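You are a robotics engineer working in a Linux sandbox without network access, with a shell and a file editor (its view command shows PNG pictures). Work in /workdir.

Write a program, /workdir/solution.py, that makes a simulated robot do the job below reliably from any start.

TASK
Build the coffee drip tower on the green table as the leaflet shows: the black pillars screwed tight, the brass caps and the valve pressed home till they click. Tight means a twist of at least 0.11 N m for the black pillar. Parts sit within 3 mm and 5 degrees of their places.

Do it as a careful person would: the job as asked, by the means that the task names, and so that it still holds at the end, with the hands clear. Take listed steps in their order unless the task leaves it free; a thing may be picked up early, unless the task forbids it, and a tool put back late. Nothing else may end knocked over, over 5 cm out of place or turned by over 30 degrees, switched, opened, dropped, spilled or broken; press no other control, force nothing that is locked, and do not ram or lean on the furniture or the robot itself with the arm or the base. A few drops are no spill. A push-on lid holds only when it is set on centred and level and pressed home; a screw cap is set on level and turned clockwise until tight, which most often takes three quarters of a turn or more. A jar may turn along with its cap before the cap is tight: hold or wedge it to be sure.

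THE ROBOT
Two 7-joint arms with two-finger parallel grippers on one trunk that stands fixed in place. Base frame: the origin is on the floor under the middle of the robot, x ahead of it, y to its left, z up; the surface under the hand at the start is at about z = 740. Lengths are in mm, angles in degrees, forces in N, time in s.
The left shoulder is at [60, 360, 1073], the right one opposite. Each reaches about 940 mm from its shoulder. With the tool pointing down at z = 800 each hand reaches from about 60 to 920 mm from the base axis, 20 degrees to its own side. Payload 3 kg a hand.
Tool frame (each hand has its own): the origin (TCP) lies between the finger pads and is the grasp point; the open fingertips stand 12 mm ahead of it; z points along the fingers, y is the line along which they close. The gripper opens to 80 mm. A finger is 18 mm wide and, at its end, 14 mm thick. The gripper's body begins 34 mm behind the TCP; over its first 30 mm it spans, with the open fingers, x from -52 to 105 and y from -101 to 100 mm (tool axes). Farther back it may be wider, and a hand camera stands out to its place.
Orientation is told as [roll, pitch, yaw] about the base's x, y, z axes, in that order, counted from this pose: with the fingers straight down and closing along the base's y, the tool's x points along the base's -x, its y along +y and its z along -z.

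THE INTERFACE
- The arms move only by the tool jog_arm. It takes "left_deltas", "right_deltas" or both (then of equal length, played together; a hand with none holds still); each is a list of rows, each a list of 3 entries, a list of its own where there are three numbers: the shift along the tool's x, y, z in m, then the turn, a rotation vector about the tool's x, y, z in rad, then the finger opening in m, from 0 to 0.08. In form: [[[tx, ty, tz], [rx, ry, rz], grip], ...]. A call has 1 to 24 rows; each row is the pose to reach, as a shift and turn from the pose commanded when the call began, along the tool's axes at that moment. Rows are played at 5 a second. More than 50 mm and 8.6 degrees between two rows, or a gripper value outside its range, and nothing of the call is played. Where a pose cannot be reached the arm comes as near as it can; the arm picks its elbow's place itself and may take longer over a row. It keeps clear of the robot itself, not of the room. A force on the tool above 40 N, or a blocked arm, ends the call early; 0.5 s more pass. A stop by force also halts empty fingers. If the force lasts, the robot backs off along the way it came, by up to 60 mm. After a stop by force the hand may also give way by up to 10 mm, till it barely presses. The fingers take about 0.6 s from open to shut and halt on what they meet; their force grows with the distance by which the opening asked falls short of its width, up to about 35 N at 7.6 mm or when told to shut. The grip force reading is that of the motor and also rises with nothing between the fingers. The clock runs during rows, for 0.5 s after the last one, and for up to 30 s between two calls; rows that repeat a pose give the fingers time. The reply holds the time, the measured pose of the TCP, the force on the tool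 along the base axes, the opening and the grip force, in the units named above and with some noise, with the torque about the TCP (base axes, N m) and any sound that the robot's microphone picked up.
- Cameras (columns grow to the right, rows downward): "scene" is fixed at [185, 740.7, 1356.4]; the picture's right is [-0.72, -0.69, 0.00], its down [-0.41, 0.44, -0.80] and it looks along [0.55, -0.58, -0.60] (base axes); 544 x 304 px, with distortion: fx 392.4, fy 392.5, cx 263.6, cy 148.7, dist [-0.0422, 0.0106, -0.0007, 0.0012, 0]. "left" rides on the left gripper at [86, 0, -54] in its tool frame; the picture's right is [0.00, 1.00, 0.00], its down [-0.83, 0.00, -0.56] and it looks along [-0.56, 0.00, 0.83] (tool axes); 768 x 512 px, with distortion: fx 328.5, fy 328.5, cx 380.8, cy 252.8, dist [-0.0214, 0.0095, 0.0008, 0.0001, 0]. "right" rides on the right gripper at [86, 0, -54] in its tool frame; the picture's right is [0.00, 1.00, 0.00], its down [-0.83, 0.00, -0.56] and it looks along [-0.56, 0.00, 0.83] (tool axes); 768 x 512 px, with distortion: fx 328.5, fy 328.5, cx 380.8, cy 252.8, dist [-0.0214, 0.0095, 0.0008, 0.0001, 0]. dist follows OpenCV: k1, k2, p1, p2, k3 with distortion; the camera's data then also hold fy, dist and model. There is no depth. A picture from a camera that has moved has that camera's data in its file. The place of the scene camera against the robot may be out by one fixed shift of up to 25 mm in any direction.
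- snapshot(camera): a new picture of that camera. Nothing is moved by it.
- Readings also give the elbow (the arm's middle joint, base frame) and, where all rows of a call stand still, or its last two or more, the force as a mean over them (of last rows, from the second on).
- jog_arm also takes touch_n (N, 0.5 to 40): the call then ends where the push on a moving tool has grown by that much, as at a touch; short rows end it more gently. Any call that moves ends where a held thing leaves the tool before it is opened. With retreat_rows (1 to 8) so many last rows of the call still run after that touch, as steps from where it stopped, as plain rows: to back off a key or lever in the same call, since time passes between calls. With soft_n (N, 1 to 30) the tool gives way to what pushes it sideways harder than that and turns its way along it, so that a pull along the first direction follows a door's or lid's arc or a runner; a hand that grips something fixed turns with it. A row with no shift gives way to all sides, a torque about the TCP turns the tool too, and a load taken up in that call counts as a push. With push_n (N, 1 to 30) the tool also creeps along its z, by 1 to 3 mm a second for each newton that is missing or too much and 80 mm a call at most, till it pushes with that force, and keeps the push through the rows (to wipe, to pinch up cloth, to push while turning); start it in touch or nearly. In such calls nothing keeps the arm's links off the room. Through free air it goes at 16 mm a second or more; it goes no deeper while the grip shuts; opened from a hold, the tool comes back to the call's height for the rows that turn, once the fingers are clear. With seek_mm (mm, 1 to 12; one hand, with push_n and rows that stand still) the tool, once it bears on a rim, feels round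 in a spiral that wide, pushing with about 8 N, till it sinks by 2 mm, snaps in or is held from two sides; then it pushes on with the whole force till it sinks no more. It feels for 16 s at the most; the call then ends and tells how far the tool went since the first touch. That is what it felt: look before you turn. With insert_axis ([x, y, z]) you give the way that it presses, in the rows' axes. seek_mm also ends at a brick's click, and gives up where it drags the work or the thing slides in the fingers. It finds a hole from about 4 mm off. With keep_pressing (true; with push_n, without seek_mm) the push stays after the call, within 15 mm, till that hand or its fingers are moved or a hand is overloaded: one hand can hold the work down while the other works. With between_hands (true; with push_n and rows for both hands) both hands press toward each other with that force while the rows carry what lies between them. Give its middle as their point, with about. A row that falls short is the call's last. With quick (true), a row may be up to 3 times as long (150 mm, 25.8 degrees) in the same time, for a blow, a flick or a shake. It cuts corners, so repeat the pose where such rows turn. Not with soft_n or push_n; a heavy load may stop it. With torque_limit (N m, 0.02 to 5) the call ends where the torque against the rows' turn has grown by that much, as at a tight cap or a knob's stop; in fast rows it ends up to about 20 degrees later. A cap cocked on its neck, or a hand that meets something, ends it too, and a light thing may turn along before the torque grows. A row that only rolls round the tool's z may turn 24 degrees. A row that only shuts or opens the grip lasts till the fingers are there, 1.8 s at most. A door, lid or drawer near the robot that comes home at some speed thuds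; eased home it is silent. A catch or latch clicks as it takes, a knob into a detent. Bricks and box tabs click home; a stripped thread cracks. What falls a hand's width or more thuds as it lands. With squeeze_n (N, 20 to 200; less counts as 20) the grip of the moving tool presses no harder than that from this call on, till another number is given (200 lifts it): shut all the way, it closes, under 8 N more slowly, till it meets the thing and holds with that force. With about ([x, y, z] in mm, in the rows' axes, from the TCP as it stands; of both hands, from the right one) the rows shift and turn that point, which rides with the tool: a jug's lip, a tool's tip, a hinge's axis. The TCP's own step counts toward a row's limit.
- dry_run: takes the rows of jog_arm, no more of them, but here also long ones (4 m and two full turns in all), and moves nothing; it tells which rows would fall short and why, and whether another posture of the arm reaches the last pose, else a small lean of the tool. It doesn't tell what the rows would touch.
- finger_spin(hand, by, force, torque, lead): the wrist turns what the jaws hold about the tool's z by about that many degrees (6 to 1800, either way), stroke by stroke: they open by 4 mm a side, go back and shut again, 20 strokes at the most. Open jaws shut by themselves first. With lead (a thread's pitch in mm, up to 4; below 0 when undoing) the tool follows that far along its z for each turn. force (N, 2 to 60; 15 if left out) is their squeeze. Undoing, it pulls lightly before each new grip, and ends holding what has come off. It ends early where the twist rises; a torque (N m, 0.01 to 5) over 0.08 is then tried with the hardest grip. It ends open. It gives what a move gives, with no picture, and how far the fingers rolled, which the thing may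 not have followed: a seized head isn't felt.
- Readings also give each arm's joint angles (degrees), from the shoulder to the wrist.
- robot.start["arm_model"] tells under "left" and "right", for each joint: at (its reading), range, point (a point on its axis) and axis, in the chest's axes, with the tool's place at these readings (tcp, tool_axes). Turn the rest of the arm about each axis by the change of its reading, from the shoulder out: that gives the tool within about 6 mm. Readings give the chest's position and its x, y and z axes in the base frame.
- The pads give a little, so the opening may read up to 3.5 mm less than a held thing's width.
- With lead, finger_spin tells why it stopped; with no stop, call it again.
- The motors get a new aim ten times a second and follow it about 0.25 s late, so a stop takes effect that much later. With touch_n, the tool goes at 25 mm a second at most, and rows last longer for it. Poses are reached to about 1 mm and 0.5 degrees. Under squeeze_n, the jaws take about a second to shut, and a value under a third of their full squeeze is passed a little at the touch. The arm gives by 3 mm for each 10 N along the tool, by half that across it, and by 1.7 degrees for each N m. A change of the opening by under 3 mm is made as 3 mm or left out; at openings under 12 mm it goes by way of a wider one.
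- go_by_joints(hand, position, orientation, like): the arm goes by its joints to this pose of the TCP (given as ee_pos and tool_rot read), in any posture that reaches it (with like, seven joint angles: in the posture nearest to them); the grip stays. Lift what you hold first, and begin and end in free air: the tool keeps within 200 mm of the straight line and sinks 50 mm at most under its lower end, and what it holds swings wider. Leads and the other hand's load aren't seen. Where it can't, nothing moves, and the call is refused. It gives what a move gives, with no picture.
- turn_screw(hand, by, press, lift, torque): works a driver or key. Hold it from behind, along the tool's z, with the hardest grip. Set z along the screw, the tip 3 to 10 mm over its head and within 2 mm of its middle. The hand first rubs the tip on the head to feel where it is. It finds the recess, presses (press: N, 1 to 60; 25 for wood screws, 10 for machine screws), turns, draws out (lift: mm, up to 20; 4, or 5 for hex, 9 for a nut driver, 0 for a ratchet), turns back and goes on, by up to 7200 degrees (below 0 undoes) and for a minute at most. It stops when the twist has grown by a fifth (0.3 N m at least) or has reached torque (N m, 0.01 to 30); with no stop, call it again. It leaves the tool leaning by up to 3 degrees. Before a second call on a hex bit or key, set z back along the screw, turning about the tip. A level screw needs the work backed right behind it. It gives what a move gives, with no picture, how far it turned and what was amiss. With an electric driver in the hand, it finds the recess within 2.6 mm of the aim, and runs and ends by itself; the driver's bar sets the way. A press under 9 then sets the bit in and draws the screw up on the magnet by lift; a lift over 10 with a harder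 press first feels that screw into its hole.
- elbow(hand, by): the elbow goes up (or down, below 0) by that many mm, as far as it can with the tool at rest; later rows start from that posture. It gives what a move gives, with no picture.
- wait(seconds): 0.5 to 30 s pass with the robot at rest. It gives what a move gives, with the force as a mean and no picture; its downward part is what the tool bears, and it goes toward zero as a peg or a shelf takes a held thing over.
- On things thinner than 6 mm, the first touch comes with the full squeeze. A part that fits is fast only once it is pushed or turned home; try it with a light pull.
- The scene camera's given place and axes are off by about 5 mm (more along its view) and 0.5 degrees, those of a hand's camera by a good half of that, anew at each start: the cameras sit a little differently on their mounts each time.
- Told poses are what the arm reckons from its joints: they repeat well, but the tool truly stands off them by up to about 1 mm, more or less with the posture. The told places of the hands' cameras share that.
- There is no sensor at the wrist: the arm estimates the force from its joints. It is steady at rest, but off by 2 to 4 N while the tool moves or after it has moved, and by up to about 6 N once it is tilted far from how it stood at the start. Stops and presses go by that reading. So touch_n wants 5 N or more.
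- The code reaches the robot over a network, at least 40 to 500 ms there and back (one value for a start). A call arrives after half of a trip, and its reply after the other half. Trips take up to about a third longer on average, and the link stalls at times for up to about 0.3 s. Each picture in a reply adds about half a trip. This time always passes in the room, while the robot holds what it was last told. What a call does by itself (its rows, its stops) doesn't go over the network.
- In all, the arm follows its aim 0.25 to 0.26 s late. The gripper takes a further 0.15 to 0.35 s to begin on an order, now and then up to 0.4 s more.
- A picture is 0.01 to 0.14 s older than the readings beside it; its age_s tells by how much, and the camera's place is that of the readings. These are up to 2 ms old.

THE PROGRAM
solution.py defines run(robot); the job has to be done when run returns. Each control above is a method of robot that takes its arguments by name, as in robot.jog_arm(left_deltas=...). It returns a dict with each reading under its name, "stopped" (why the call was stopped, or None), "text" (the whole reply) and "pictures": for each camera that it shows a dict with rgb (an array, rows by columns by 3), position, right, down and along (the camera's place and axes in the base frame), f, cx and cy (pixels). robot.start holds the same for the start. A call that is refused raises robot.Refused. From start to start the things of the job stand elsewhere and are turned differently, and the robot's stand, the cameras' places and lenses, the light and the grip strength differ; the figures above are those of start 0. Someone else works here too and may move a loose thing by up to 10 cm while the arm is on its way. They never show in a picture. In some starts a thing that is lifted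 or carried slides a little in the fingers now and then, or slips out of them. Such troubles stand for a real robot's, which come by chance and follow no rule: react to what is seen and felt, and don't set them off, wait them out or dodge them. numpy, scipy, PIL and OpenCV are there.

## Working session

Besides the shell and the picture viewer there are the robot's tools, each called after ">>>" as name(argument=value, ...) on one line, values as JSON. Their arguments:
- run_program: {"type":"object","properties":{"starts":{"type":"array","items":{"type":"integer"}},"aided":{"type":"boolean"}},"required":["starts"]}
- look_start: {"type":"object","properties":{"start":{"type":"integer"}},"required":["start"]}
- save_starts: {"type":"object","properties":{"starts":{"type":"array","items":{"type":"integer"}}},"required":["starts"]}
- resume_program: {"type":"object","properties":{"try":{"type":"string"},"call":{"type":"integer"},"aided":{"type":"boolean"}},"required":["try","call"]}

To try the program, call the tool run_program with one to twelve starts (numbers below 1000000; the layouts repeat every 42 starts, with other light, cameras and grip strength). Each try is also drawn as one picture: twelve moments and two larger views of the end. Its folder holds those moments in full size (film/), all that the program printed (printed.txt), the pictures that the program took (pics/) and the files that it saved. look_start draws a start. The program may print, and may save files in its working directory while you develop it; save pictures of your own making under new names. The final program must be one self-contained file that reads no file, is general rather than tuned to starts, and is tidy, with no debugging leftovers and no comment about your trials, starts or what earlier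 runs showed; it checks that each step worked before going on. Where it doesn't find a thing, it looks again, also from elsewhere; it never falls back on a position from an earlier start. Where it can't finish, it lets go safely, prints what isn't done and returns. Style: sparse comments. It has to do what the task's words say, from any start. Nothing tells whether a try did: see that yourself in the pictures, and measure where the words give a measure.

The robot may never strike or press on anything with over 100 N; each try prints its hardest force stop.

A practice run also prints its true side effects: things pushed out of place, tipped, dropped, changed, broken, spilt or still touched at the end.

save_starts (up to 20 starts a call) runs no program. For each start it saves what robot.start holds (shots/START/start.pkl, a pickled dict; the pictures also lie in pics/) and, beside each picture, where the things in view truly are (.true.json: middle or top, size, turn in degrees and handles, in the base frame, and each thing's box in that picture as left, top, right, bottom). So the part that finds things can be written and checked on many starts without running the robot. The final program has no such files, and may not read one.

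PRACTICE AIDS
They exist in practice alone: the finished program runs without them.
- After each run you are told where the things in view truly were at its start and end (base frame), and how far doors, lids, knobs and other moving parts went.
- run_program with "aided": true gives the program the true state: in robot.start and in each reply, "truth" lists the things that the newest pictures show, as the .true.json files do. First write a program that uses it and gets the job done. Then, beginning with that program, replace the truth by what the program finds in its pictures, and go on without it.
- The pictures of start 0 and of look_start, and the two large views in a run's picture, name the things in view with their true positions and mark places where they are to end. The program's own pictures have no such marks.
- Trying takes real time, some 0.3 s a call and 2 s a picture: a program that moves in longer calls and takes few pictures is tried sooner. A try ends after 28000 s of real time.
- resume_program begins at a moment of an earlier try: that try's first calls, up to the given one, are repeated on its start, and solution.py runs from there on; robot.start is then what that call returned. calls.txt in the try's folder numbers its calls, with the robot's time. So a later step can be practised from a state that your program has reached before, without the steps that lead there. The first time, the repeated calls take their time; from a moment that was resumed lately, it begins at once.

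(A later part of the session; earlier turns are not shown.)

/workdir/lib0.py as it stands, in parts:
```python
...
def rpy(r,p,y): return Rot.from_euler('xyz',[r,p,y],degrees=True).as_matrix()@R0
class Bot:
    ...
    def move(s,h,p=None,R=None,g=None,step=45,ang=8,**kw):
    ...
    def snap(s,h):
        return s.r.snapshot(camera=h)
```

>>> run_program(starts=[0], aided=true)

```text
start 0: the program ran to its end; ended at 13 s after 14 calls; force stops 0; side effects: none; picture: runs/004_start0/film.png
truly, at the start (base frame, mm): beech pillar middle [695.0, -19.0, 811.0], turned -94.0 degrees; beech pillar middle [691.0, -74.0, 811.0], turned -94.0 degrees; beech pillar middle [688.0, -128.0, 811.0], turned -94.0 degrees; walnut ring middle [494.0, 274.0, 745.0], turned 28.0 degrees; walnut ring middle [801.0, 288.0, 745.0], turned -92.0 degrees; amber carafe middle [637.0, 487.0, 774.0], turned -18.0 degrees; grounds glass middle [631.0, 380.0, 774.0], turned 113.0 degrees; blue drip tank middle [738.0, 415.0, 779.0], turned 90.0 degrees; stem filter middle [796.0, 178.0, 766.0], turned -166.0 degrees; drip spreader middle [790.0, -100.0, 748.0], turned -30.0 degrees; tank cover middle [535.0, 118.0, 748.0], turned -176.0 degrees; black pillar middle [625.0, -14.0, 814.0], turned -94.0 degrees; brass cap middle [768.0, -244.0, 748.0], turned 59.0 degrees; black pillar middle [622.0, -69.0, 814.0], turned -94.0 degrees; brass cap middle [683.0, -278.0, 748.0], turned 47.0 degrees; black pillar middle [618.0, -124.0, 814.0], turned -94.0 degrees
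truly, at the end (base frame, mm): beech pillar middle [695.0, -19.0, 811.0], turned -94.0 degrees; beech pillar middle [691.0, -74.0, 811.0], turned -94.0 degrees; beech pillar middle [688.0, -128.0, 811.0], turned -94.0 degrees; walnut ring middle [494.0, 274.0, 745.0], turned 28.0 degrees; walnut ring middle [801.0, 288.0, 745.0], turned -92.0 degrees; amber carafe middle [637.0, 487.0, 774.0], turned -18.0 degrees; grounds glass middle [631.0, 380.0, 774.0], turned 113.0 degrees; blue drip tank middle [738.0, 415.0, 779.0], turned 90.0 degrees; stem filter middle [796.0, 178.0, 766.0], turned -166.0 degrees; drip spreader middle [790.0, -100.0, 748.0], turned -30.0 degrees; tank cover middle [535.0, 118.0, 748.0], turned -176.0 degrees; black pillar middle [625.0, -14.0, 814.0], turned -94.0 degrees; brass cap middle [768.0, -244.0, 748.0], turned 59.0 degrees; black pillar middle [622.0, -69.0, 814.0], turned -94.0 degrees; brass cap middle [683.0, -278.0, 748.0], turned 47.0 degrees; black pillar middle [618.0, -124.0, 814.0], turned -94.0 degrees
clock: 1.8
left_ee_pos: [720.4, 329.4, 999.8]
left_tool_rot: [0.2, -24.8, -0.3]
left_ft_force: [-0.5, 0.8, 1.0]
left_ft_torque: [-0.08, 0.07, -0.09]
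left_finger_gap: 79.9
left_gripper_force: 0.0
left_joint angles: [0.1, 14.8, 2.5, 119.0, -4.6, 21.4, 6.1]
left_elbow: [220.8, 356.1, 1356.9]
right_ee_pos: [582.4, -181.8, 1012.4]
right_tool_rot: [0.0, -0.1, 0.0]
right_ft_force: [0.4, -0.5, 1.1]
right_ft_torque: [0.0, 0.04, -0.07]
right_finger_gap: 79.9
right_gripper_force: 0.0
right_joint angles: [13.9, 4.4, 5.0, 122.2, -0.5, 53.4, 19.2]
right_elbow: [161.0, -327.0, 1381.9]
left joints allow a turn about the tool's z of: [250.0, -150.0]
chest position: [-0.2, -0.2, 1073.0]
chest axes: [[1.0, 0.0, 0.0002], [0.0, 1.0, 0.0001], [-0.0002, -0.0001, 1.0]]
dict_keys(['stopped', 'text', 'clock', 'left_ee_pos', 'left_tool_rot', 'left_ft_force', 'left_ft_torque', 'left_finger_gap', 'left_gripper_force', 'left_joint angles', 'left_elbow', 'right_ee_pos', 'right_tool_rot', 'right_ft_force', 'right_ft_torque', 'right_finger_gap', 'right_gripper_force', 'right_joint angles', 'right_elbow', "left joints allow a turn about the tool's z of", 'chest position', 'chest axes', 'truth', 'pictures']) dict_keys([])
taken
dict_keys(['stopped', 'text', 'taken', 'truth', 'pictures']) dict_keys(['left'])
[800.2, 450.4, 1000.3] [-0.4, -28.2, 0.2]
[799.1, 451.5, 900.1] [0.2, -28.0, 0.0]
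[800.4, 330.9, 999.9] [0.2, -27.9, 0.0]
[799.7, 328.6, 900.1] [-0.2, -28.1, 0.2]
[800.2, 210.0, 1000.2] [-0.1, -28.0, 0.3]
[799.9, 209.6, 899.7] [-0.1, -28.0, -0.2]
```

```bash
cd /workdir; ls runs/004_start0 runs/004_start0/pics; cat runs/004_start0/calls.txt | cut -c1-200
```

```text
runs/004_start0:
calls.txt
film
film.png
pics
printed.txt
solution.py

runs/004_start0/pics:
000_left.json
000_left.png
000_right.json
000_right.png
000_scene.json
000_scene.png
002_left.json
002_left.png
004_left.json
004_left.png
007_left.json
007_left.png
009_left.json
009_left.png
011_left.json
011_left.png
014_left.json
014_left.png
016_left.json
016_left.png
1 1.8 s jog_arm
2 2.0 s snapshot
3 3.5 s jog_arm
4 3.7 s snapshot
5 5.0 s jog_arm
6 5.2 s snapshot
7 7.5 s jog_arm
8 7.6 s snapshot
9 9.7 s jog_arm
10 9.9 s snapshot
11 11.4 s jog_arm
12 11.6 s snapshot
13 13.1 s jog_arm
14 13.2 s snapshot
```

```bash
cd /workdir; python3 -c "
import cv2, numpy as np
ims=[cv2.imread(f'runs/004_start0/pics/{n}_left.png')[::-1,::-1] for n in ['002','004','007','009','011','016']]
cv2.imwrite('tmp/m.png',np.vstack([np.hstack(ims[i:i+2]) for i in range(0,6,2)]))
"
```

```text
(no output)
```

View /workdir/tmp/m.png

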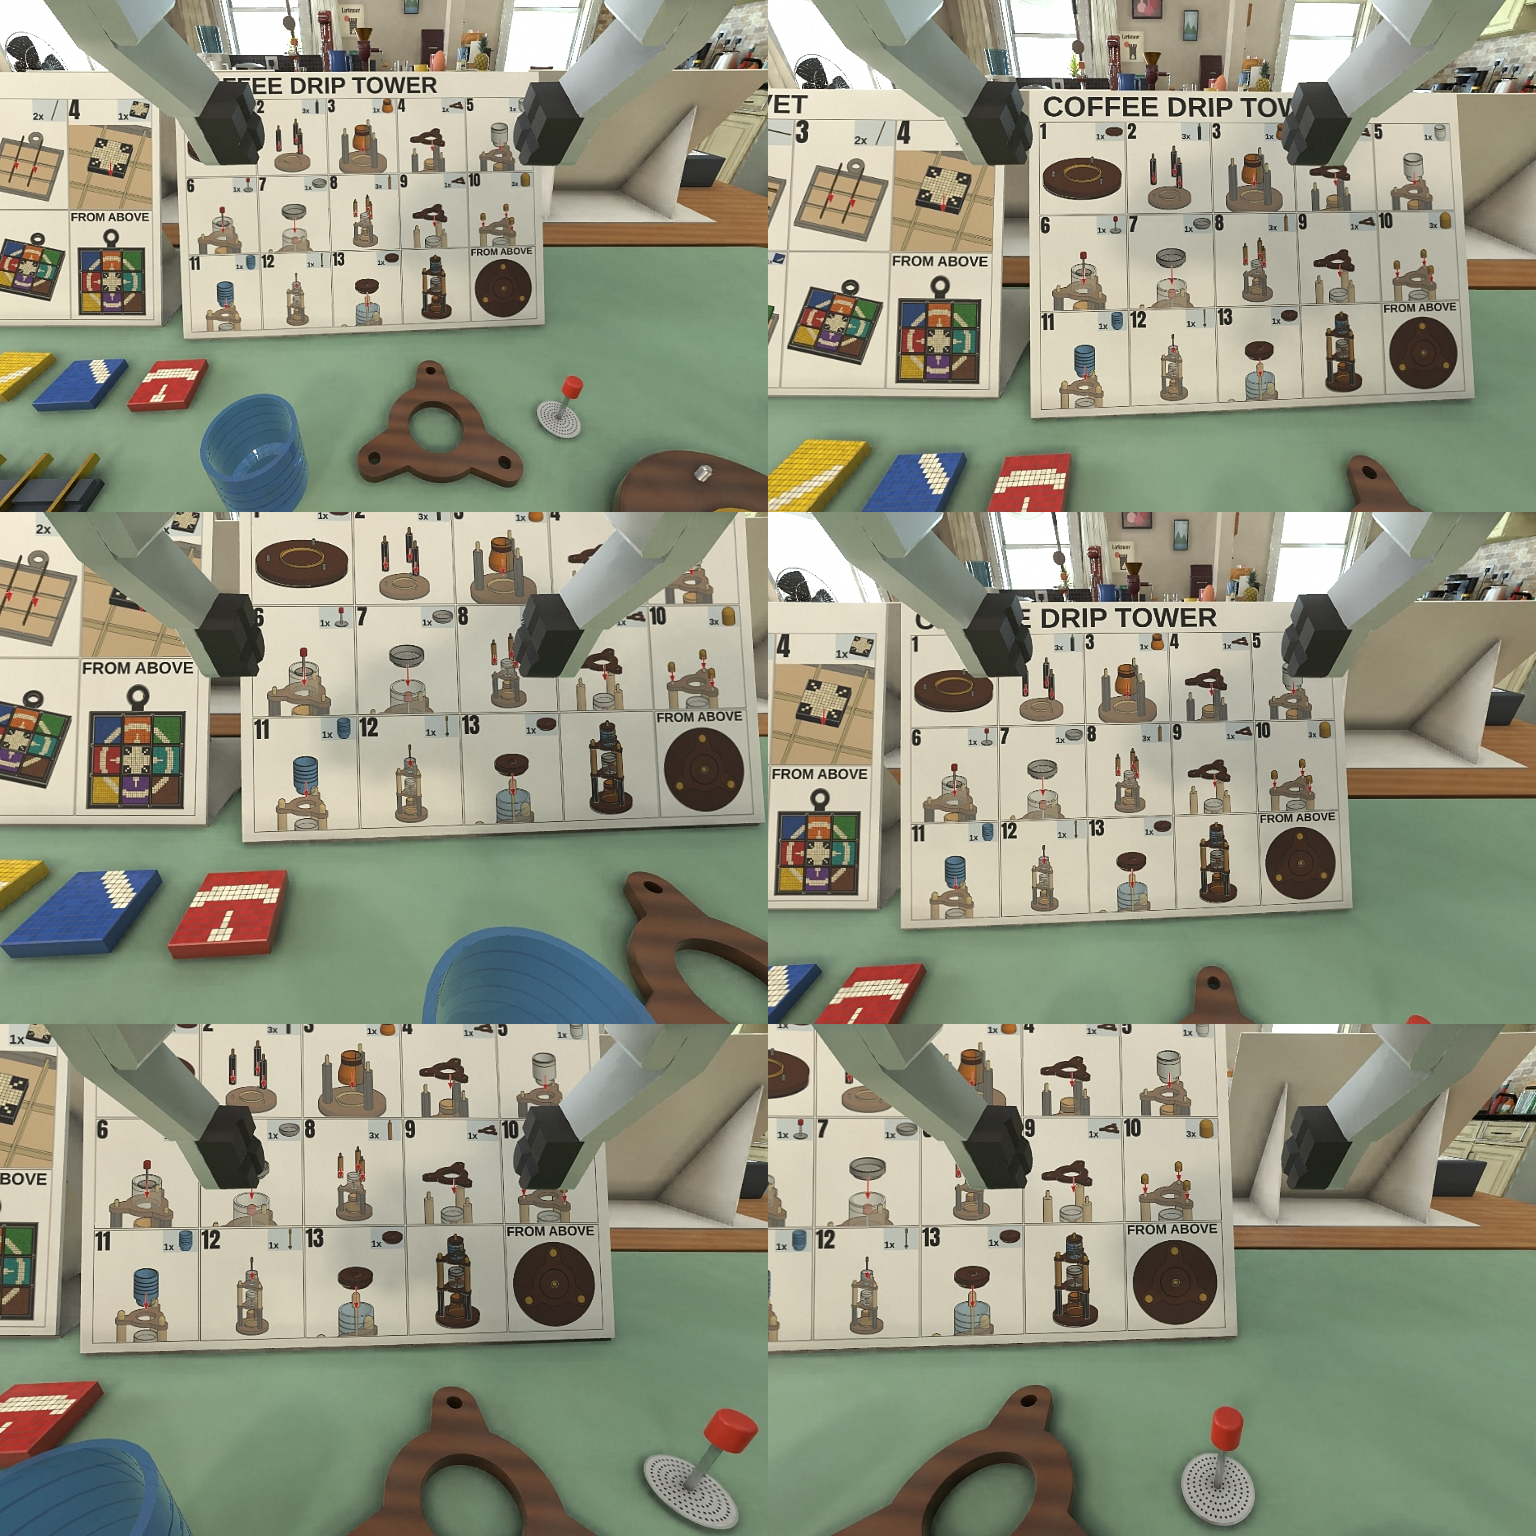

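```bash
cd /workdir; cat lib0.py > solution.py; cat >> solution.py <<'E'
def run(robot):
    b=Bot(robot)
    r=b.move('left',[720,330,1000],rpy(0,-25,0))
    for p in ([900,460,1000],[900,320,1000],[870,320,900],[870,460,900]):
        r=b.move('left',p,rpy(0,-15,0)); print(r['left_ee_pos'],r['left_tool_rot'])
        b.snap('left')
    b.move('left',[700,330,1000],rpy(0,0,0))
    for p,a in (([640,380,880],0),([640,487,880],0),([738,415,900],0),([494,274,830],0),([535,118,830],0),([665,115,860],0)):
        b.move('left',[p[0],p[1],950],rpy(0,a,0))
        r=b.move('left',p,rpy(0,a,0)); b.snap('left')
        b.move('left',[p[0],p[1],950],rpy(0,a,0))
    b.move('left',[500,330,1000],rpy(0,0,0))
    for p,a in (([560,-70,920],0),([560,-170,920],0),([683,-278,800],0),([790,-100,940],0)):
        b.move('right',[p[0],p[1],980],rpy(0,a,0))
        r=b.move('right',p,rpy(0,a,0)); r=b.snap('right')
        print([(t['name'],t['centre'],t['size']) for t in r['truth']] if isinstance(r['truth'],list) else r['truth'])
        b.move('right',[p[0],p[1],980],rpy(0,a,0))
E
```

```text
(no output)
```

>>> run_program(starts=[0], aided=true)

```text
start 0: the program ran to its end; ended at 53 s after 51 calls; force stops 0; side effects: none; picture: runs/005_start0/film.png
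truly, at the start (base frame, mm): beech pillar middle [695.0, -19.0, 811.0], turned -94.0 degrees; beech pillar middle [691.0, -74.0, 811.0], turned -94.0 degrees; beech pillar middle [688.0, -128.0, 811.0], turned -94.0 degrees; walnut ring middle [494.0, 274.0, 745.0], turned 28.0 degrees; walnut ring middle [801.0, 288.0, 745.0], turned -92.0 degrees; amber carafe middle [637.0, 487.0, 774.0], turned -18.0 degrees; grounds glass middle [631.0, 380.0, 774.0], turned 113.0 degrees; blue drip tank middle [738.0, 415.0, 779.0], turned 90.0 degrees; stem filter middle [796.0, 178.0, 766.0], turned -166.0 degrees; drip spreader middle [790.0, -100.0, 748.0], turned -30.0 degrees; tank cover middle [535.0, 118.0, 748.0], turned -176.0 degrees; black pillar middle [625.0, -14.0, 814.0], turned -94.0 degrees; brass cap middle [768.0, -244.0, 748.0], turned 59.0 degrees; black pillar middle [622.0, -69.0, 814.0], turned -94.0 degrees; brass cap middle [683.0, -278.0, 748.0], turned 47.0 degrees; black pillar middle [618.0, -124.0, 814.0], turned -94.0 degrees
truly, at the end (base frame, mm): beech pillar middle [695.0, -19.0, 811.0], turned -94.0 degrees; beech pillar middle [691.0, -74.0, 811.0], turned -94.0 degrees; beech pillar middle [688.0, -128.0, 811.0], turned -94.0 degrees; walnut ring middle [494.0, 274.0, 745.0], turned 28.0 degrees; walnut ring middle [801.0, 288.0, 745.0], turned -92.0 degrees; amber carafe middle [637.0, 487.0, 774.0], turned -18.0 degrees; grounds glass middle [631.0, 380.0, 774.0], turned 113.0 degrees; blue drip tank middle [738.0, 415.0, 779.0], turned 90.0 degrees; stem filter middle [796.0, 178.0, 766.0], turned -166.0 degrees; drip spreader middle [790.0, -100.0, 748.0], turned -30.0 degrees; tank cover middle [535.0, 118.0, 748.0],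 turned -176.0 degrees; black pillar middle [625.0, -14.0, 814.0], turned -94.0 degrees; brass cap middle [768.0, -244.0, 748.0], turned 59.0 degrees; black pillar middle [622.0, -69.0, 814.0], turned -94.0 degrees; brass cap middle [683.0, -278.0, 748.0], turned 47.0 degrees; black pillar middle [618.0, -124.0, 814.0], turned -94.0 degrees
738.0, 415.0, 779.0], [56.0, 56.0, 78.0]), ('stem filter', [796.0, 178.0, 766.0], [36.0, 36.0, 53.0]), ('drip spreader', [790.0, -100.0, 748.0], [56.0, 56.0, 17.0]), ('tank cover', [535.0, 118.0, 748.0], [56.0, 56.0, 17.0]), ('black pillar', [625.0, -14.0, 814.0], [19.0, 22.0, 124.0]), ('brass cap', [768.0, -244.0, 748.0], [16.0, 16.0, 20.0]), ('black pillar', [622.0, -69.0, 814.0], [19.0, 22.0, 124.0]), ('brass cap', [683.0, -278.0, 748.0], [16.0, 16.0, 20.0]), ('black pillar', [618.0, -124.0, 814.0], [19.0, 22.0, 124.0])]
[('beech pillar', [695.0, -19.0, 811.0], [21.0, 21.0, 119.0]), ('beech pillar', [691.0, -74.0, 811.0], [21.0, 21.0, 119.0]), ('beech pillar', [688.0, -128.0, 811.0], [21.0, 21.0, 119.0]), ('walnut ring', [494.0, 274.0, 745.0], [127.0, 114.0, 10.0]), ('walnut ring', [801.0, 288.0, 745.0], [127.0, 114.0, 10.0]), ('amber carafe', [637.0, 487.0, 774.0], [64.0, 64.0, 68.0]), ('grounds glass', [631.0, 380.0, 774.0], [56.0, 56.0, 68.0]), ('blue drip tank', [738.0, 415.0, 779.0], [56.0, 56.0, 78.0]), ('stem filter', [796.0, 178.0, 766.0], [36.0, 36.0, 53.0]), ('drip spreader', [790.0, -100.0, 748.0], [56.0, 56.0, 17.0]), ('tank cover', [535.0, 118.0, 748.0], [56.0, 56.0, 17.0]), ('black pillar', [625.0, -14.0, 814.0], [19.0, 22.0, 124.0]), ('brass cap', [768.0, -244.0, 748.0], [16.0, 16.0, 20.0]), ('black pillar', [622.0, -69.0, 814.0], [19.0, 22.0, 124.0]), ('brass cap', [683.0, -278.0, 748.0], [16.0, 16.0, 20.0]), ('black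 pillar', [618.0, -124.0, 814.0], [19.0, 22.0, 124.0])]
[('beech pillar', [695.0, -19.0, 811.0], [21.0, 21.0, 119.0]), ('beech pillar', [691.0, -74.0, 811.0], [21.0, 21.0, 119.0]), ('beech pillar', [688.0, -128.0, 811.0], [21.0, 21.0, 119.0]), ('walnut ring', [494.0, 274.0, 745.0], [127.0, 114.0, 10.0]), ('walnut ring', [801.0, 288.0, 745.0], [127.0, 114.0, 10.0]), ('amber carafe', [637.0, 487.0, 774.0], [64.0, 64.0, 68.0]), ('grounds glass', [631.0, 380.0, 774.0], [56.0, 56.0, 68.0]), ('blue drip tank', [738.0, 415.0, 779.0], [56.0, 56.0, 78.0]), ('stem filter', [796.0, 178.0, 766.0], [36.0, 36.0, 53.0]), ('drip spreader', [790.0, -100.0, 748.0], [56.0, 56.0, 17.0]), ('tank cover', [535.0, 118.0, 748.0], [56.0, 56.0, 17.0]), ('black pillar', [625.0, -14.0, 814.0], [19.0, 22.0, 124.0]), ('brass cap', [768.0, -244.0, 748.0], [16.0, 16.0, 20.0]), ('black pillar', [622.0, -69.0, 814.0], [19.0, 22.0, 124.0]), ('brass cap', [683.0, -278.0, 748.0], [16.0, 16.0, 20.0]), ('black pillar', [618.0, -124.0, 814.0], [19.0, 22.0, 124.0])]
```

```bash
cd /workdir; cat > mont.py <<'E'
import cv2, numpy as np, sys, glob, os
# usage: mont.py out cols scale flip files...
out,cols,sc,flip=sys.argv[1],int(sys.argv[2]),float(sys.argv[3]),int(sys.argv[4])
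ims=[]
for f in sys.argv[5:]:
    im=cv2.imread(f)
    if flip: im=np.ascontiguousarray(im[::-1,::-1])
    im=cv2.resize(im,None,fx=sc,fy=sc,interpolation=cv2.INTER_AREA if sc<1 else cv2.INTER_CUBIC)
    cv2.putText(im,os.path.basename(f)[:-4],(4,16),0,0.5,(0,0,255),1); ims.append(im)
H=max(i.shape[0] for i in ims);W=max(i.shape[1] for i in ims)
ims=[cv2.copyMakeBorder(i,0,H-i.shape[0],0,W-i.shape[1],0) for i in ims]
while len(ims)%cols: ims.append(np.zeros_like(ims[0]))
cv2.imwrite(out,np.vstack([np.hstack(ims[i:i+cols]) for i in range(0,len(ims),cols)]))
E
ls runs/005_start0/pics/*.png | tail -n +4 | tr '\n' ' '; F=($(ls runs/005_start0/pics/*.png | tail -n +4)); python3 mont.py tmp/m.png 2 1 1 ${F[@]:0:4}; python3 mont.py tmp/m2.png 2 1 1 ${F[@]:4:6};  python3 mont.py tmp/m3.png 2 1 1 ${F[@]:10:4}
```

```text
runs/005_start0/pics/003_left.png runs/005_start0/pics/006_left.png runs/005_start0/pics/008_left.png runs/005_start0/pics/010_left.png runs/005_start0/pics/015_left.png runs/005_start0/pics/020_left.png runs/005_start0/pics/024_left.png runs/005_start0/pics/029_left.png runs/005_start0/pics/034_left.png runs/005_start0/pics/038_left.png runs/005_start0/pics/044_right.png runs/005_start0/pics/049_right.png runs/005_start0/pics/054_right.png runs/005_start0/pics/059_right.png 
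```

View /workdir/tmp/m.png

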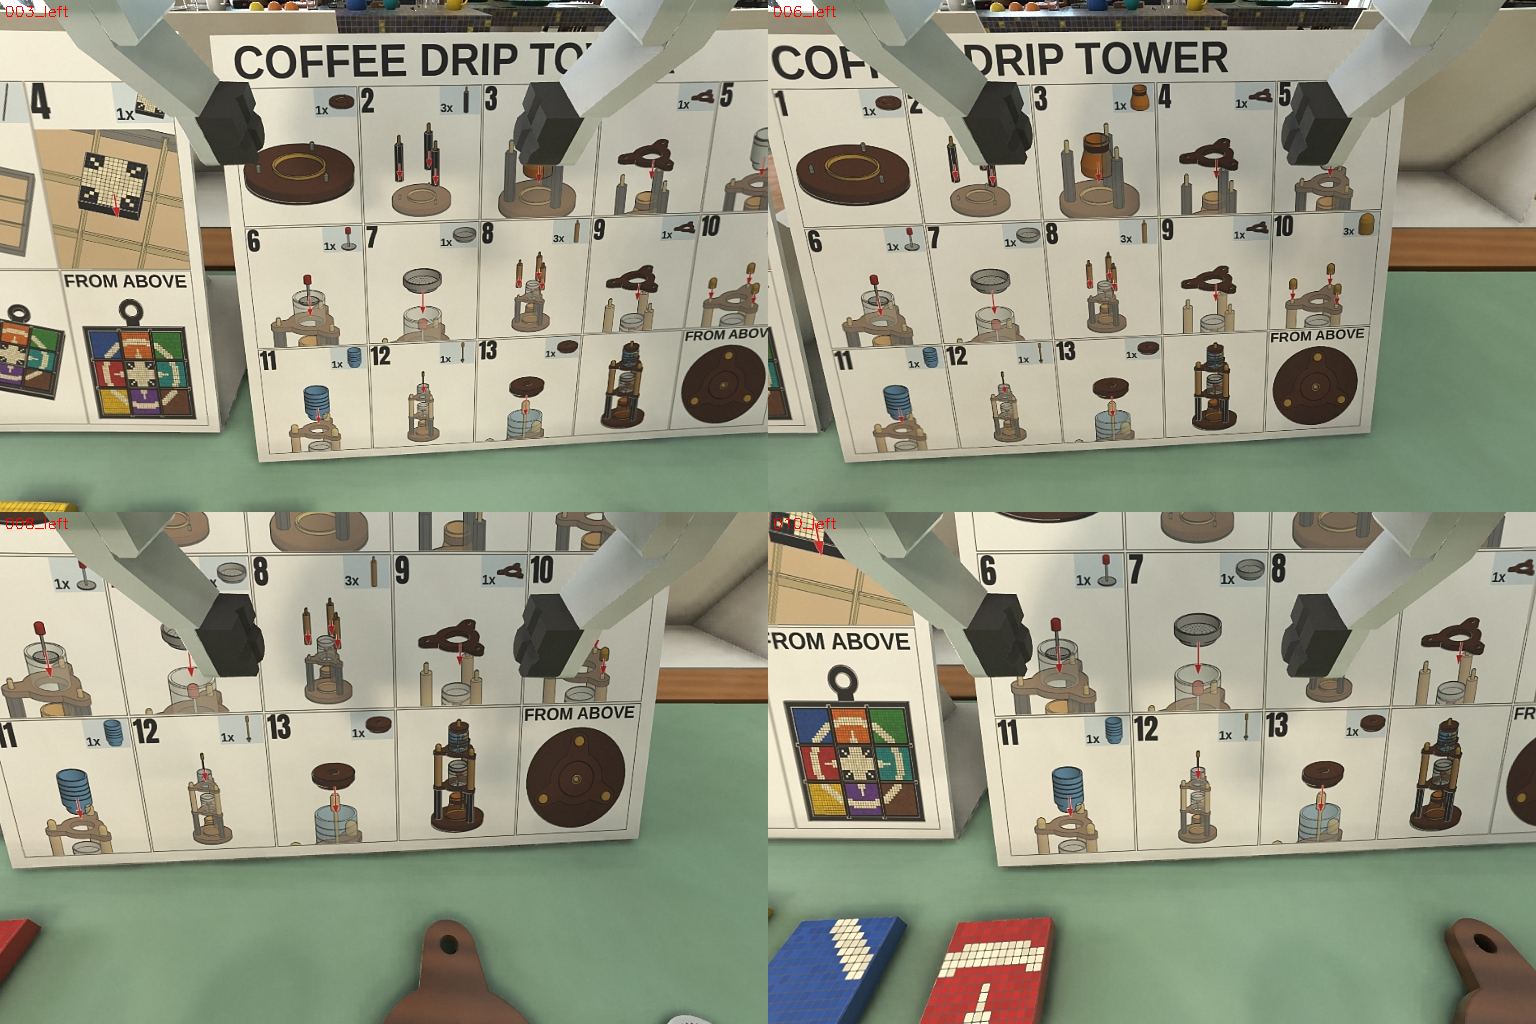

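View /workdir/tmp/m2.png

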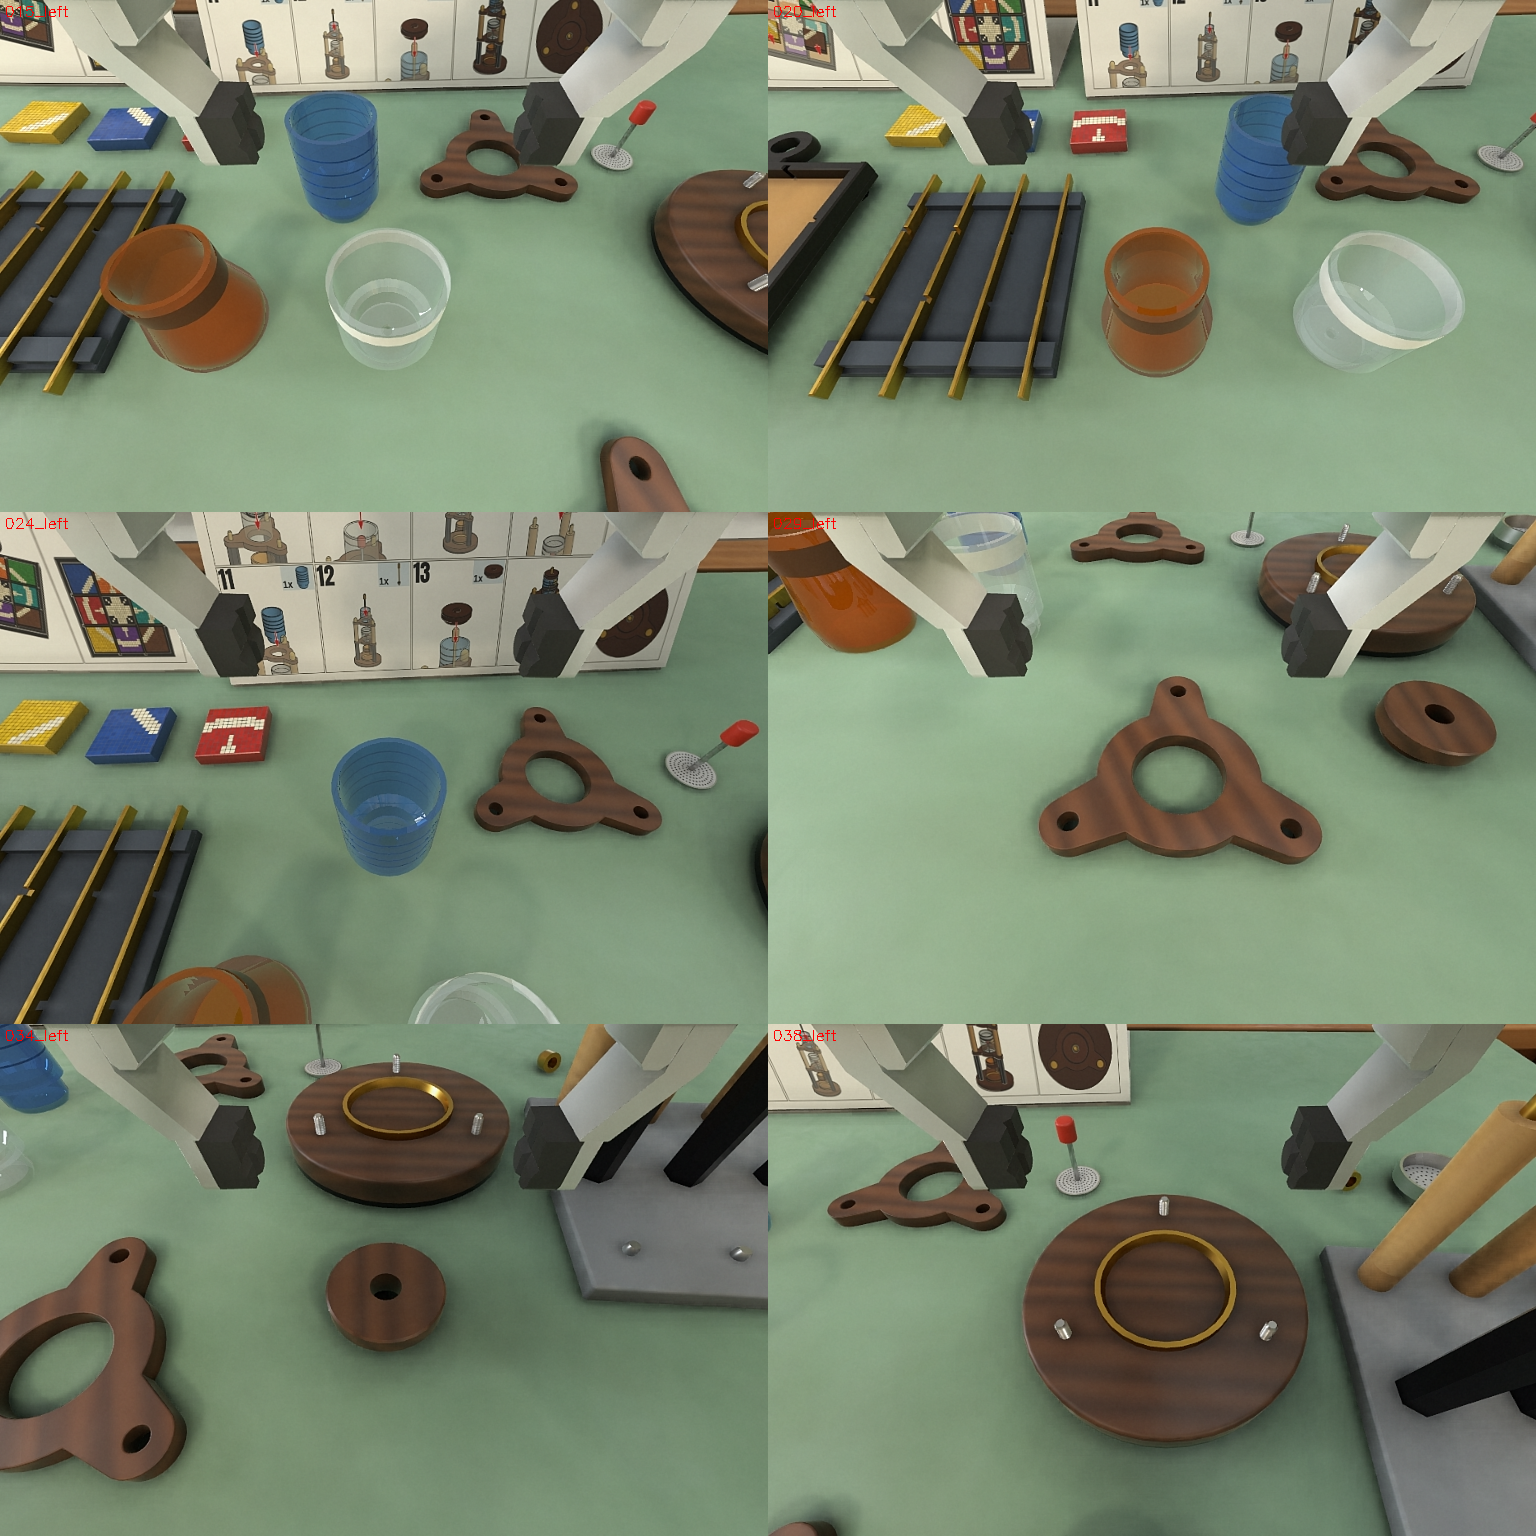

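View /workdir/tmp/m3.png

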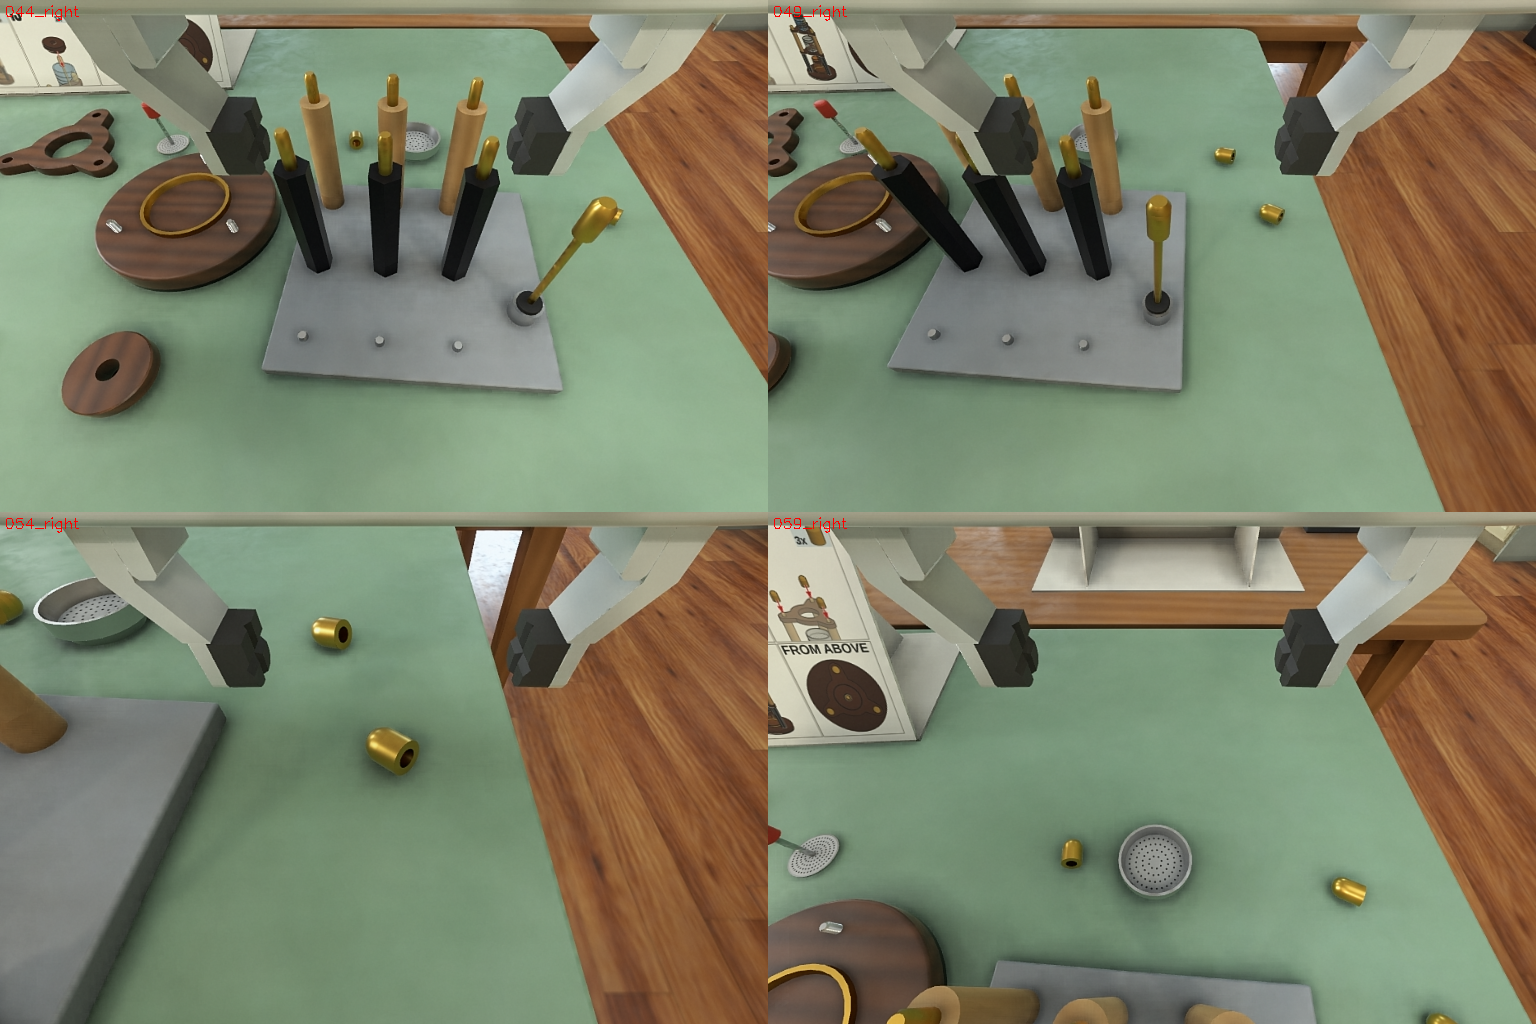

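```bash
cd /workdir; for i in 1 2 10 13 21 27 33 38; do cp shots/$i/pics/000_left.png tmp/L$i.png; cp shots/$i/pics/000_right.png tmp/R$i.png; done; python3 mont.py tmp/m.png 4 0.55 1 $(for i in 1 2 10 13 21 27 33 38; do echo tmp/L$i.png tmp/R$i.png; done)
cat > truth.py <<'E'
import json,glob,pickle,numpy as np
def truth(i):
    T={}
    for f in glob.glob(f'/workdir/shots/{i%42}/pics/*.true.json'):
        for t in json.load(open(f))['things']: T[(t['name'],tuple(t['centre']))]=t
    return list(T.values())
E
python3 -c "
from truth import *
far=[]
for i in range(42):
    T=truth(i)
    for t in T:
        c=np.array(t['centre'][:2]); d=min(np.linalg.norm(c-[60,360]),np.linalg.norm(c-[60,-360]))
        far.append((round(d),i,t['name'],t['centre']))
far.sort(reverse=True)
for f in far[:28]: print(f)
print([t['yaw'] for i in range(42) for t in [[t for t in truth(i) if t['name']=='beech pillar'][0]]])
m=[]
for i in range(42):
    T=truth(i); P=np.array([t['centre'][:2] for t in T if 'pillar' not in t['name']]); N=[t['name'] for t in T if 'pillar' not in t['name']]
    D=np.linalg.norm(P[:,None]-P[None],axis=2)+1e4*np.eye(len(P)); a,b=np.unravel_index(D.argmin(),D.shape); m.append((round(D.min()),i,N[a][:7],N[b][:7]))
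print(sorted(m)[:14])
for i in range(42):
    p=pickle.load(open(f'shots/{i}/start.pkl','rb'))['pictures']['left']; print(p['f'],end=' ')
"
```

```text
(894, 30, 'stem filter', [896.0, -42.0, 766.0])
(885, 10, 'stem filter', [927.0, -183.0, 766.0])
(879, 19, 'stem filter', [881.0, 46.0, 766.0])
(879, 11, 'drip spreader', [863.0, -2.0, 748.0])
(878, 15, 'stem filter', [907.0, 127.0, 766.0])
(877, 10, 'drip spreader', [870.0, -25.0, 748.0])
(874, 24, 'drip spreader', [921.0, -207.0, 748.0])
(873, 26, 'drip spreader', [895.0, 105.0, 748.0])
(866, 30, 'brass cap', [895.0, -131.0, 748.0])
(866, 20, 'stem filter', [858.0, 23.0, 766.0])
(866, 6, 'stem filter', [866.0, 42.0, 766.0])
(866, 5, 'drip spreader', [883.0, -91.0, 748.0])
(861, 1, 'stem filter', [895.0, -149.0, 766.0])
(860, 31, 'drip spreader', [875.0, -84.0, 748.0])
(855, 10, 'brass cap', [858.0, 52.0, 748.0])
(854, 20, 'tank cover', [873.0, 99.0, 748.0])
(852, 34, 'drip spreader', [869.0, -94.0, 748.0])
(850, 7, 'drip spreader', [843.0, -30.0, 748.0])
(848, 14, 'drip spreader', [873.0, 118.0, 748.0])
(847, 26, 'brass cap', [840.0, 29.0, 748.0])
(845, 1, 'drip spreader', [847.0, -52.0, 748.0])
(844, 35, 'drip spreader', [873.0, -135.0, 748.0])
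(842, 14, 'tank cover', [882.0, -179.0, 748.0])
(840, 2, 'tank cover', [827.0, 17.0, 748.0])
(839, 32, 'drip spreader', [861.0, 109.0, 748.0])
(839, 23, 'tank cover', [852.0, 84.0, 748.0])
(838, 39, 'stem filter', [837.0, -47.0, 766.0])
(838, 21, 'stem filter', [825.0, -17.0, 766.0])
[-94.0, -91.0, -82.0, -92.0, -95.0, -81.0, -92.0, -83.0, -88.0, -60.0, -95.0, -95.0, -90.0, -90.0, -90.0, -98.0, -86.0, -90.0, -92.0, -78.0, -90.0, -86.0, -84.0, -87.0, -92.0, -70.0, -88.0, -87.0, -88.0, -95.0, -90.0, -85.0, -82.0, -89.0, -101.0, -87.0, -92.0, -91.0, -76.0, -94.0, -110.0, -87.0]
[(30, 37, 'walnut ', 'brass c'), (43, 24, 'brass c', 'brass c'), (54, 32, 'walnut ', 'brass c'), (57, 2, 'brass c', 'brass c'), (61, 12, 'brass c', 'brass c'), (61, 23, 'brass c', 'brass c'), (63, 33, 'brass c', 'brass c'), (66, 31, 'walnut ', 'brass c'), (73, 13, 'brass c', 'brass c'), (77, 20, 'stem fi', 'tank co'), (77, 38, 'tank co', 'brass c'), (78, 10, 'drip sp', 'brass c'), (78, 30, 'drip sp', 'brass c'), (78, 40, 'tank co', 'brass c')]
328.5 328.5 328.5 328.5 328.5 328.5 328.5 328.5 328.5 328.5 328.5 328.5 328.5 328.5 328.5 328.5 328.5 328.5 328.5 328.5 328.5 328.5 328.5 328.5 328.5 328.5 328.5 328.5 328.5 328.5 328.5 328.5 328.5 328.5 328.5 328.5 328.5 328.5 328.5 328.5 328.5 328.5 
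```

View /workdir/tmp/m.png

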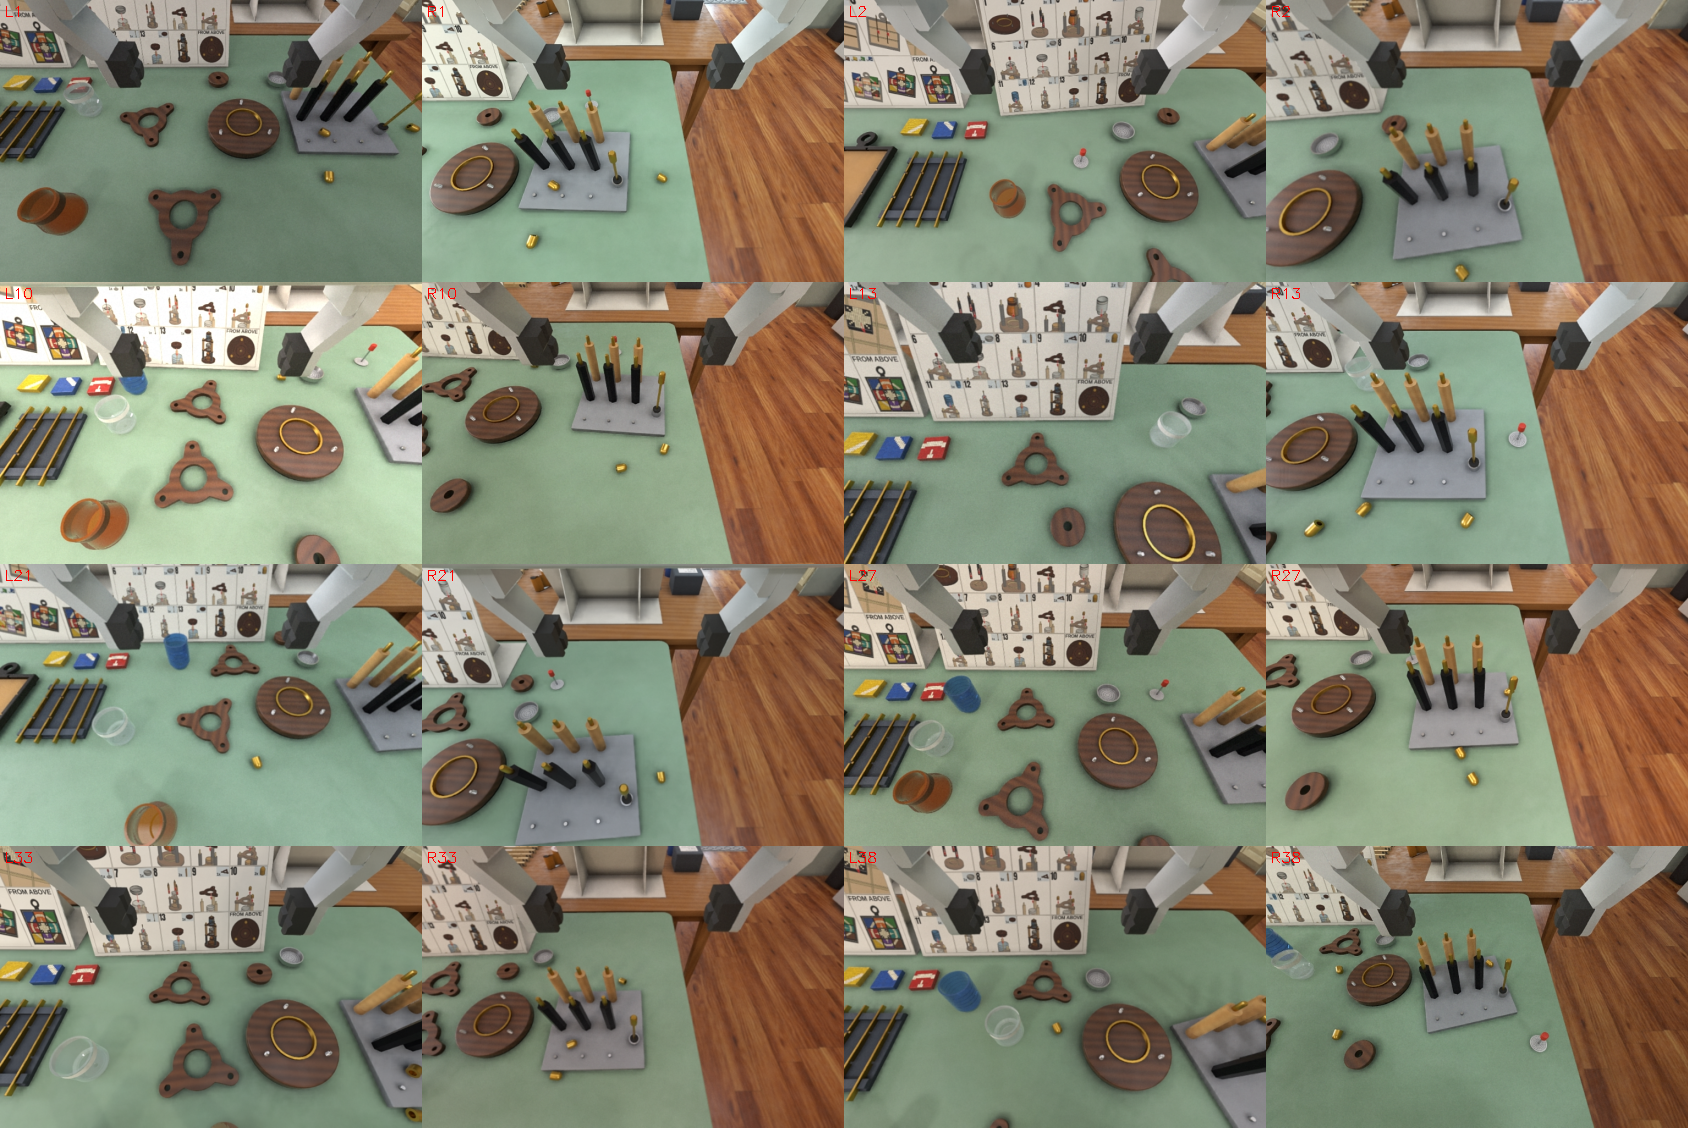

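```bash
cd /workdir; python3 -c "
import pickle,numpy as np
from lib0 import *
np.set_printoptions(precision=3,suppress=True)
for h in ('left','right'):
    A=[]
    for i in range(42):
        s=pickle.load(open(f'shots/{i}/start.pkl','rb')); p=s['pictures'][h]
        R=rpy(*s[h+'_tool_rot']); t=R.T@(p['position']-np.array(s[h+'_ee_pos'])); C=R.T@np.array([p['right'],p['down'],p['along']]).T
        A.append(list(t)+list(C[:,2])+list(C[:,0])+[p['f'],p['cx'],p['cy']]+list(p['dist'][:2]))
    A=np.array(A); print(A.mean(0)); print(A.std(0))
"
cat lib0.py > solution.py; cat >> solution.py <<'E'
CAM=np.array([86.,0,-54]); AL=np.array([-0.56,0,0.828])
def look(b,h,P,R,d):
    p=np.array(P)-d*(R@AL)-R@CAM
    r=b.move(h,p,R); b.move(h,p,R); b.snap(h); return r
def run(robot):
    b=Bot(robot)
    r=robot.dry_run(left_deltas=[[[-0.5,0,0.2],[0,0,0],0.08],[[-0.2,0,0.2],[0,0,1.0],0.08]]); print(r)
    r=robot.dry_run(left_deltas=[[[-0.1,0,0.1],[0,0,1.0],0.08]]); print(r)
    B=[660,115,765]
    b.move('right',[450,-400,1050])
    for y,p,d in ((0,0,260),(45,0,260),(90,0,260),(45,-20,300),(0,-25,330),(-45,0,260),(-90,0,260),(-45,20,260),(0,25,260)):
        look(b,'left',B,rpy(0,p,y),d)
    b.move('left',[600,300,1000],rpy(0,0,0))
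    for P in ([637,487,780],[631,380,780],[738,415,785],[796,178,770],[535,118,750],[494,274,750]):
        for y,p,d in ((0,0,220),(-60,0,220),(0,-25,260)):
            R=rpy(0,p,y); q=np.array(P)-d*(R@AL)-R@CAM
            if q[2]<860: d+=(860-q[2])/-(R@AL)[2]
            look(b,'left',P,R,d)
    b.move('left',[450,400,1050],rpy(0,0,0))
    b.move('right',[500,-200,1050])
    for y,p,d in ((0,0,290),(45,0,290),(90,0,290),(0,-25,400),(-45,0,290),(-90,0,290),(0,25,260)):
        look(b,'right',B,rpy(0,p,y),d)
    for P in ([622,-69,820],[560,-165,820]):
        for y,p,d in ((0,0,220),(60,0,220),(-60,0,220),(0,-35,300)):
            look(b,'right',P,rpy(0,p,y),d)
    b.move('right',[600,-250,1000],rpy(0,0,0))
    for P in ([683,-278,748],):
        for y,p,d in ((0,0,150),(60,0,150),(-60,0,150)):
            look(b,'right',P,rpy(0,p,y),d)
    b.move('right',[650,-278,980],rpy(0,0,0))
    for y,p,d in ((0,0,270),(60,0,270)):
        look(b,'right',[790,-100,748],rpy(0,p,y),d)
    b.move('right',[500,-200,1100],rpy(0,0,90))
    b.move('right',[500,-200,1100],rpy(56,0,0)@np.diag([-1,1,-1])@rpy(0,0,90))
    b.move('left',[500,120,1080],rpy(0,0,0)); b.snap('right')
    b.move('left',[500,120,1080],rpy(0,0,90)); b.snap('right')
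    b.move('left',[500,120,1080],rpy(0,0,90),g=20); b.snap('right')
    print(b.last['text'])
E
```

```text
[ 86.279  -0.058 -54.272  -0.562  -0.      0.827   0.      1.      0.
 328.5   380.8   252.8    -0.021   0.01 ]
[0.242 0.27  0.154 0.001 0.001 0.001 0.001 0.    0.001 0.    0.    0.
 0.    0.   ]
[ 86.328   0.127 -53.95   -0.562  -0.      0.827   0.      1.      0.
 328.5   380.8   252.8    -0.021   0.01 ]
[0.517 0.46  0.192 0.001 0.001 0.001 0.001 0.    0.001 0.    0.    0.
 0.    0.   ]
```

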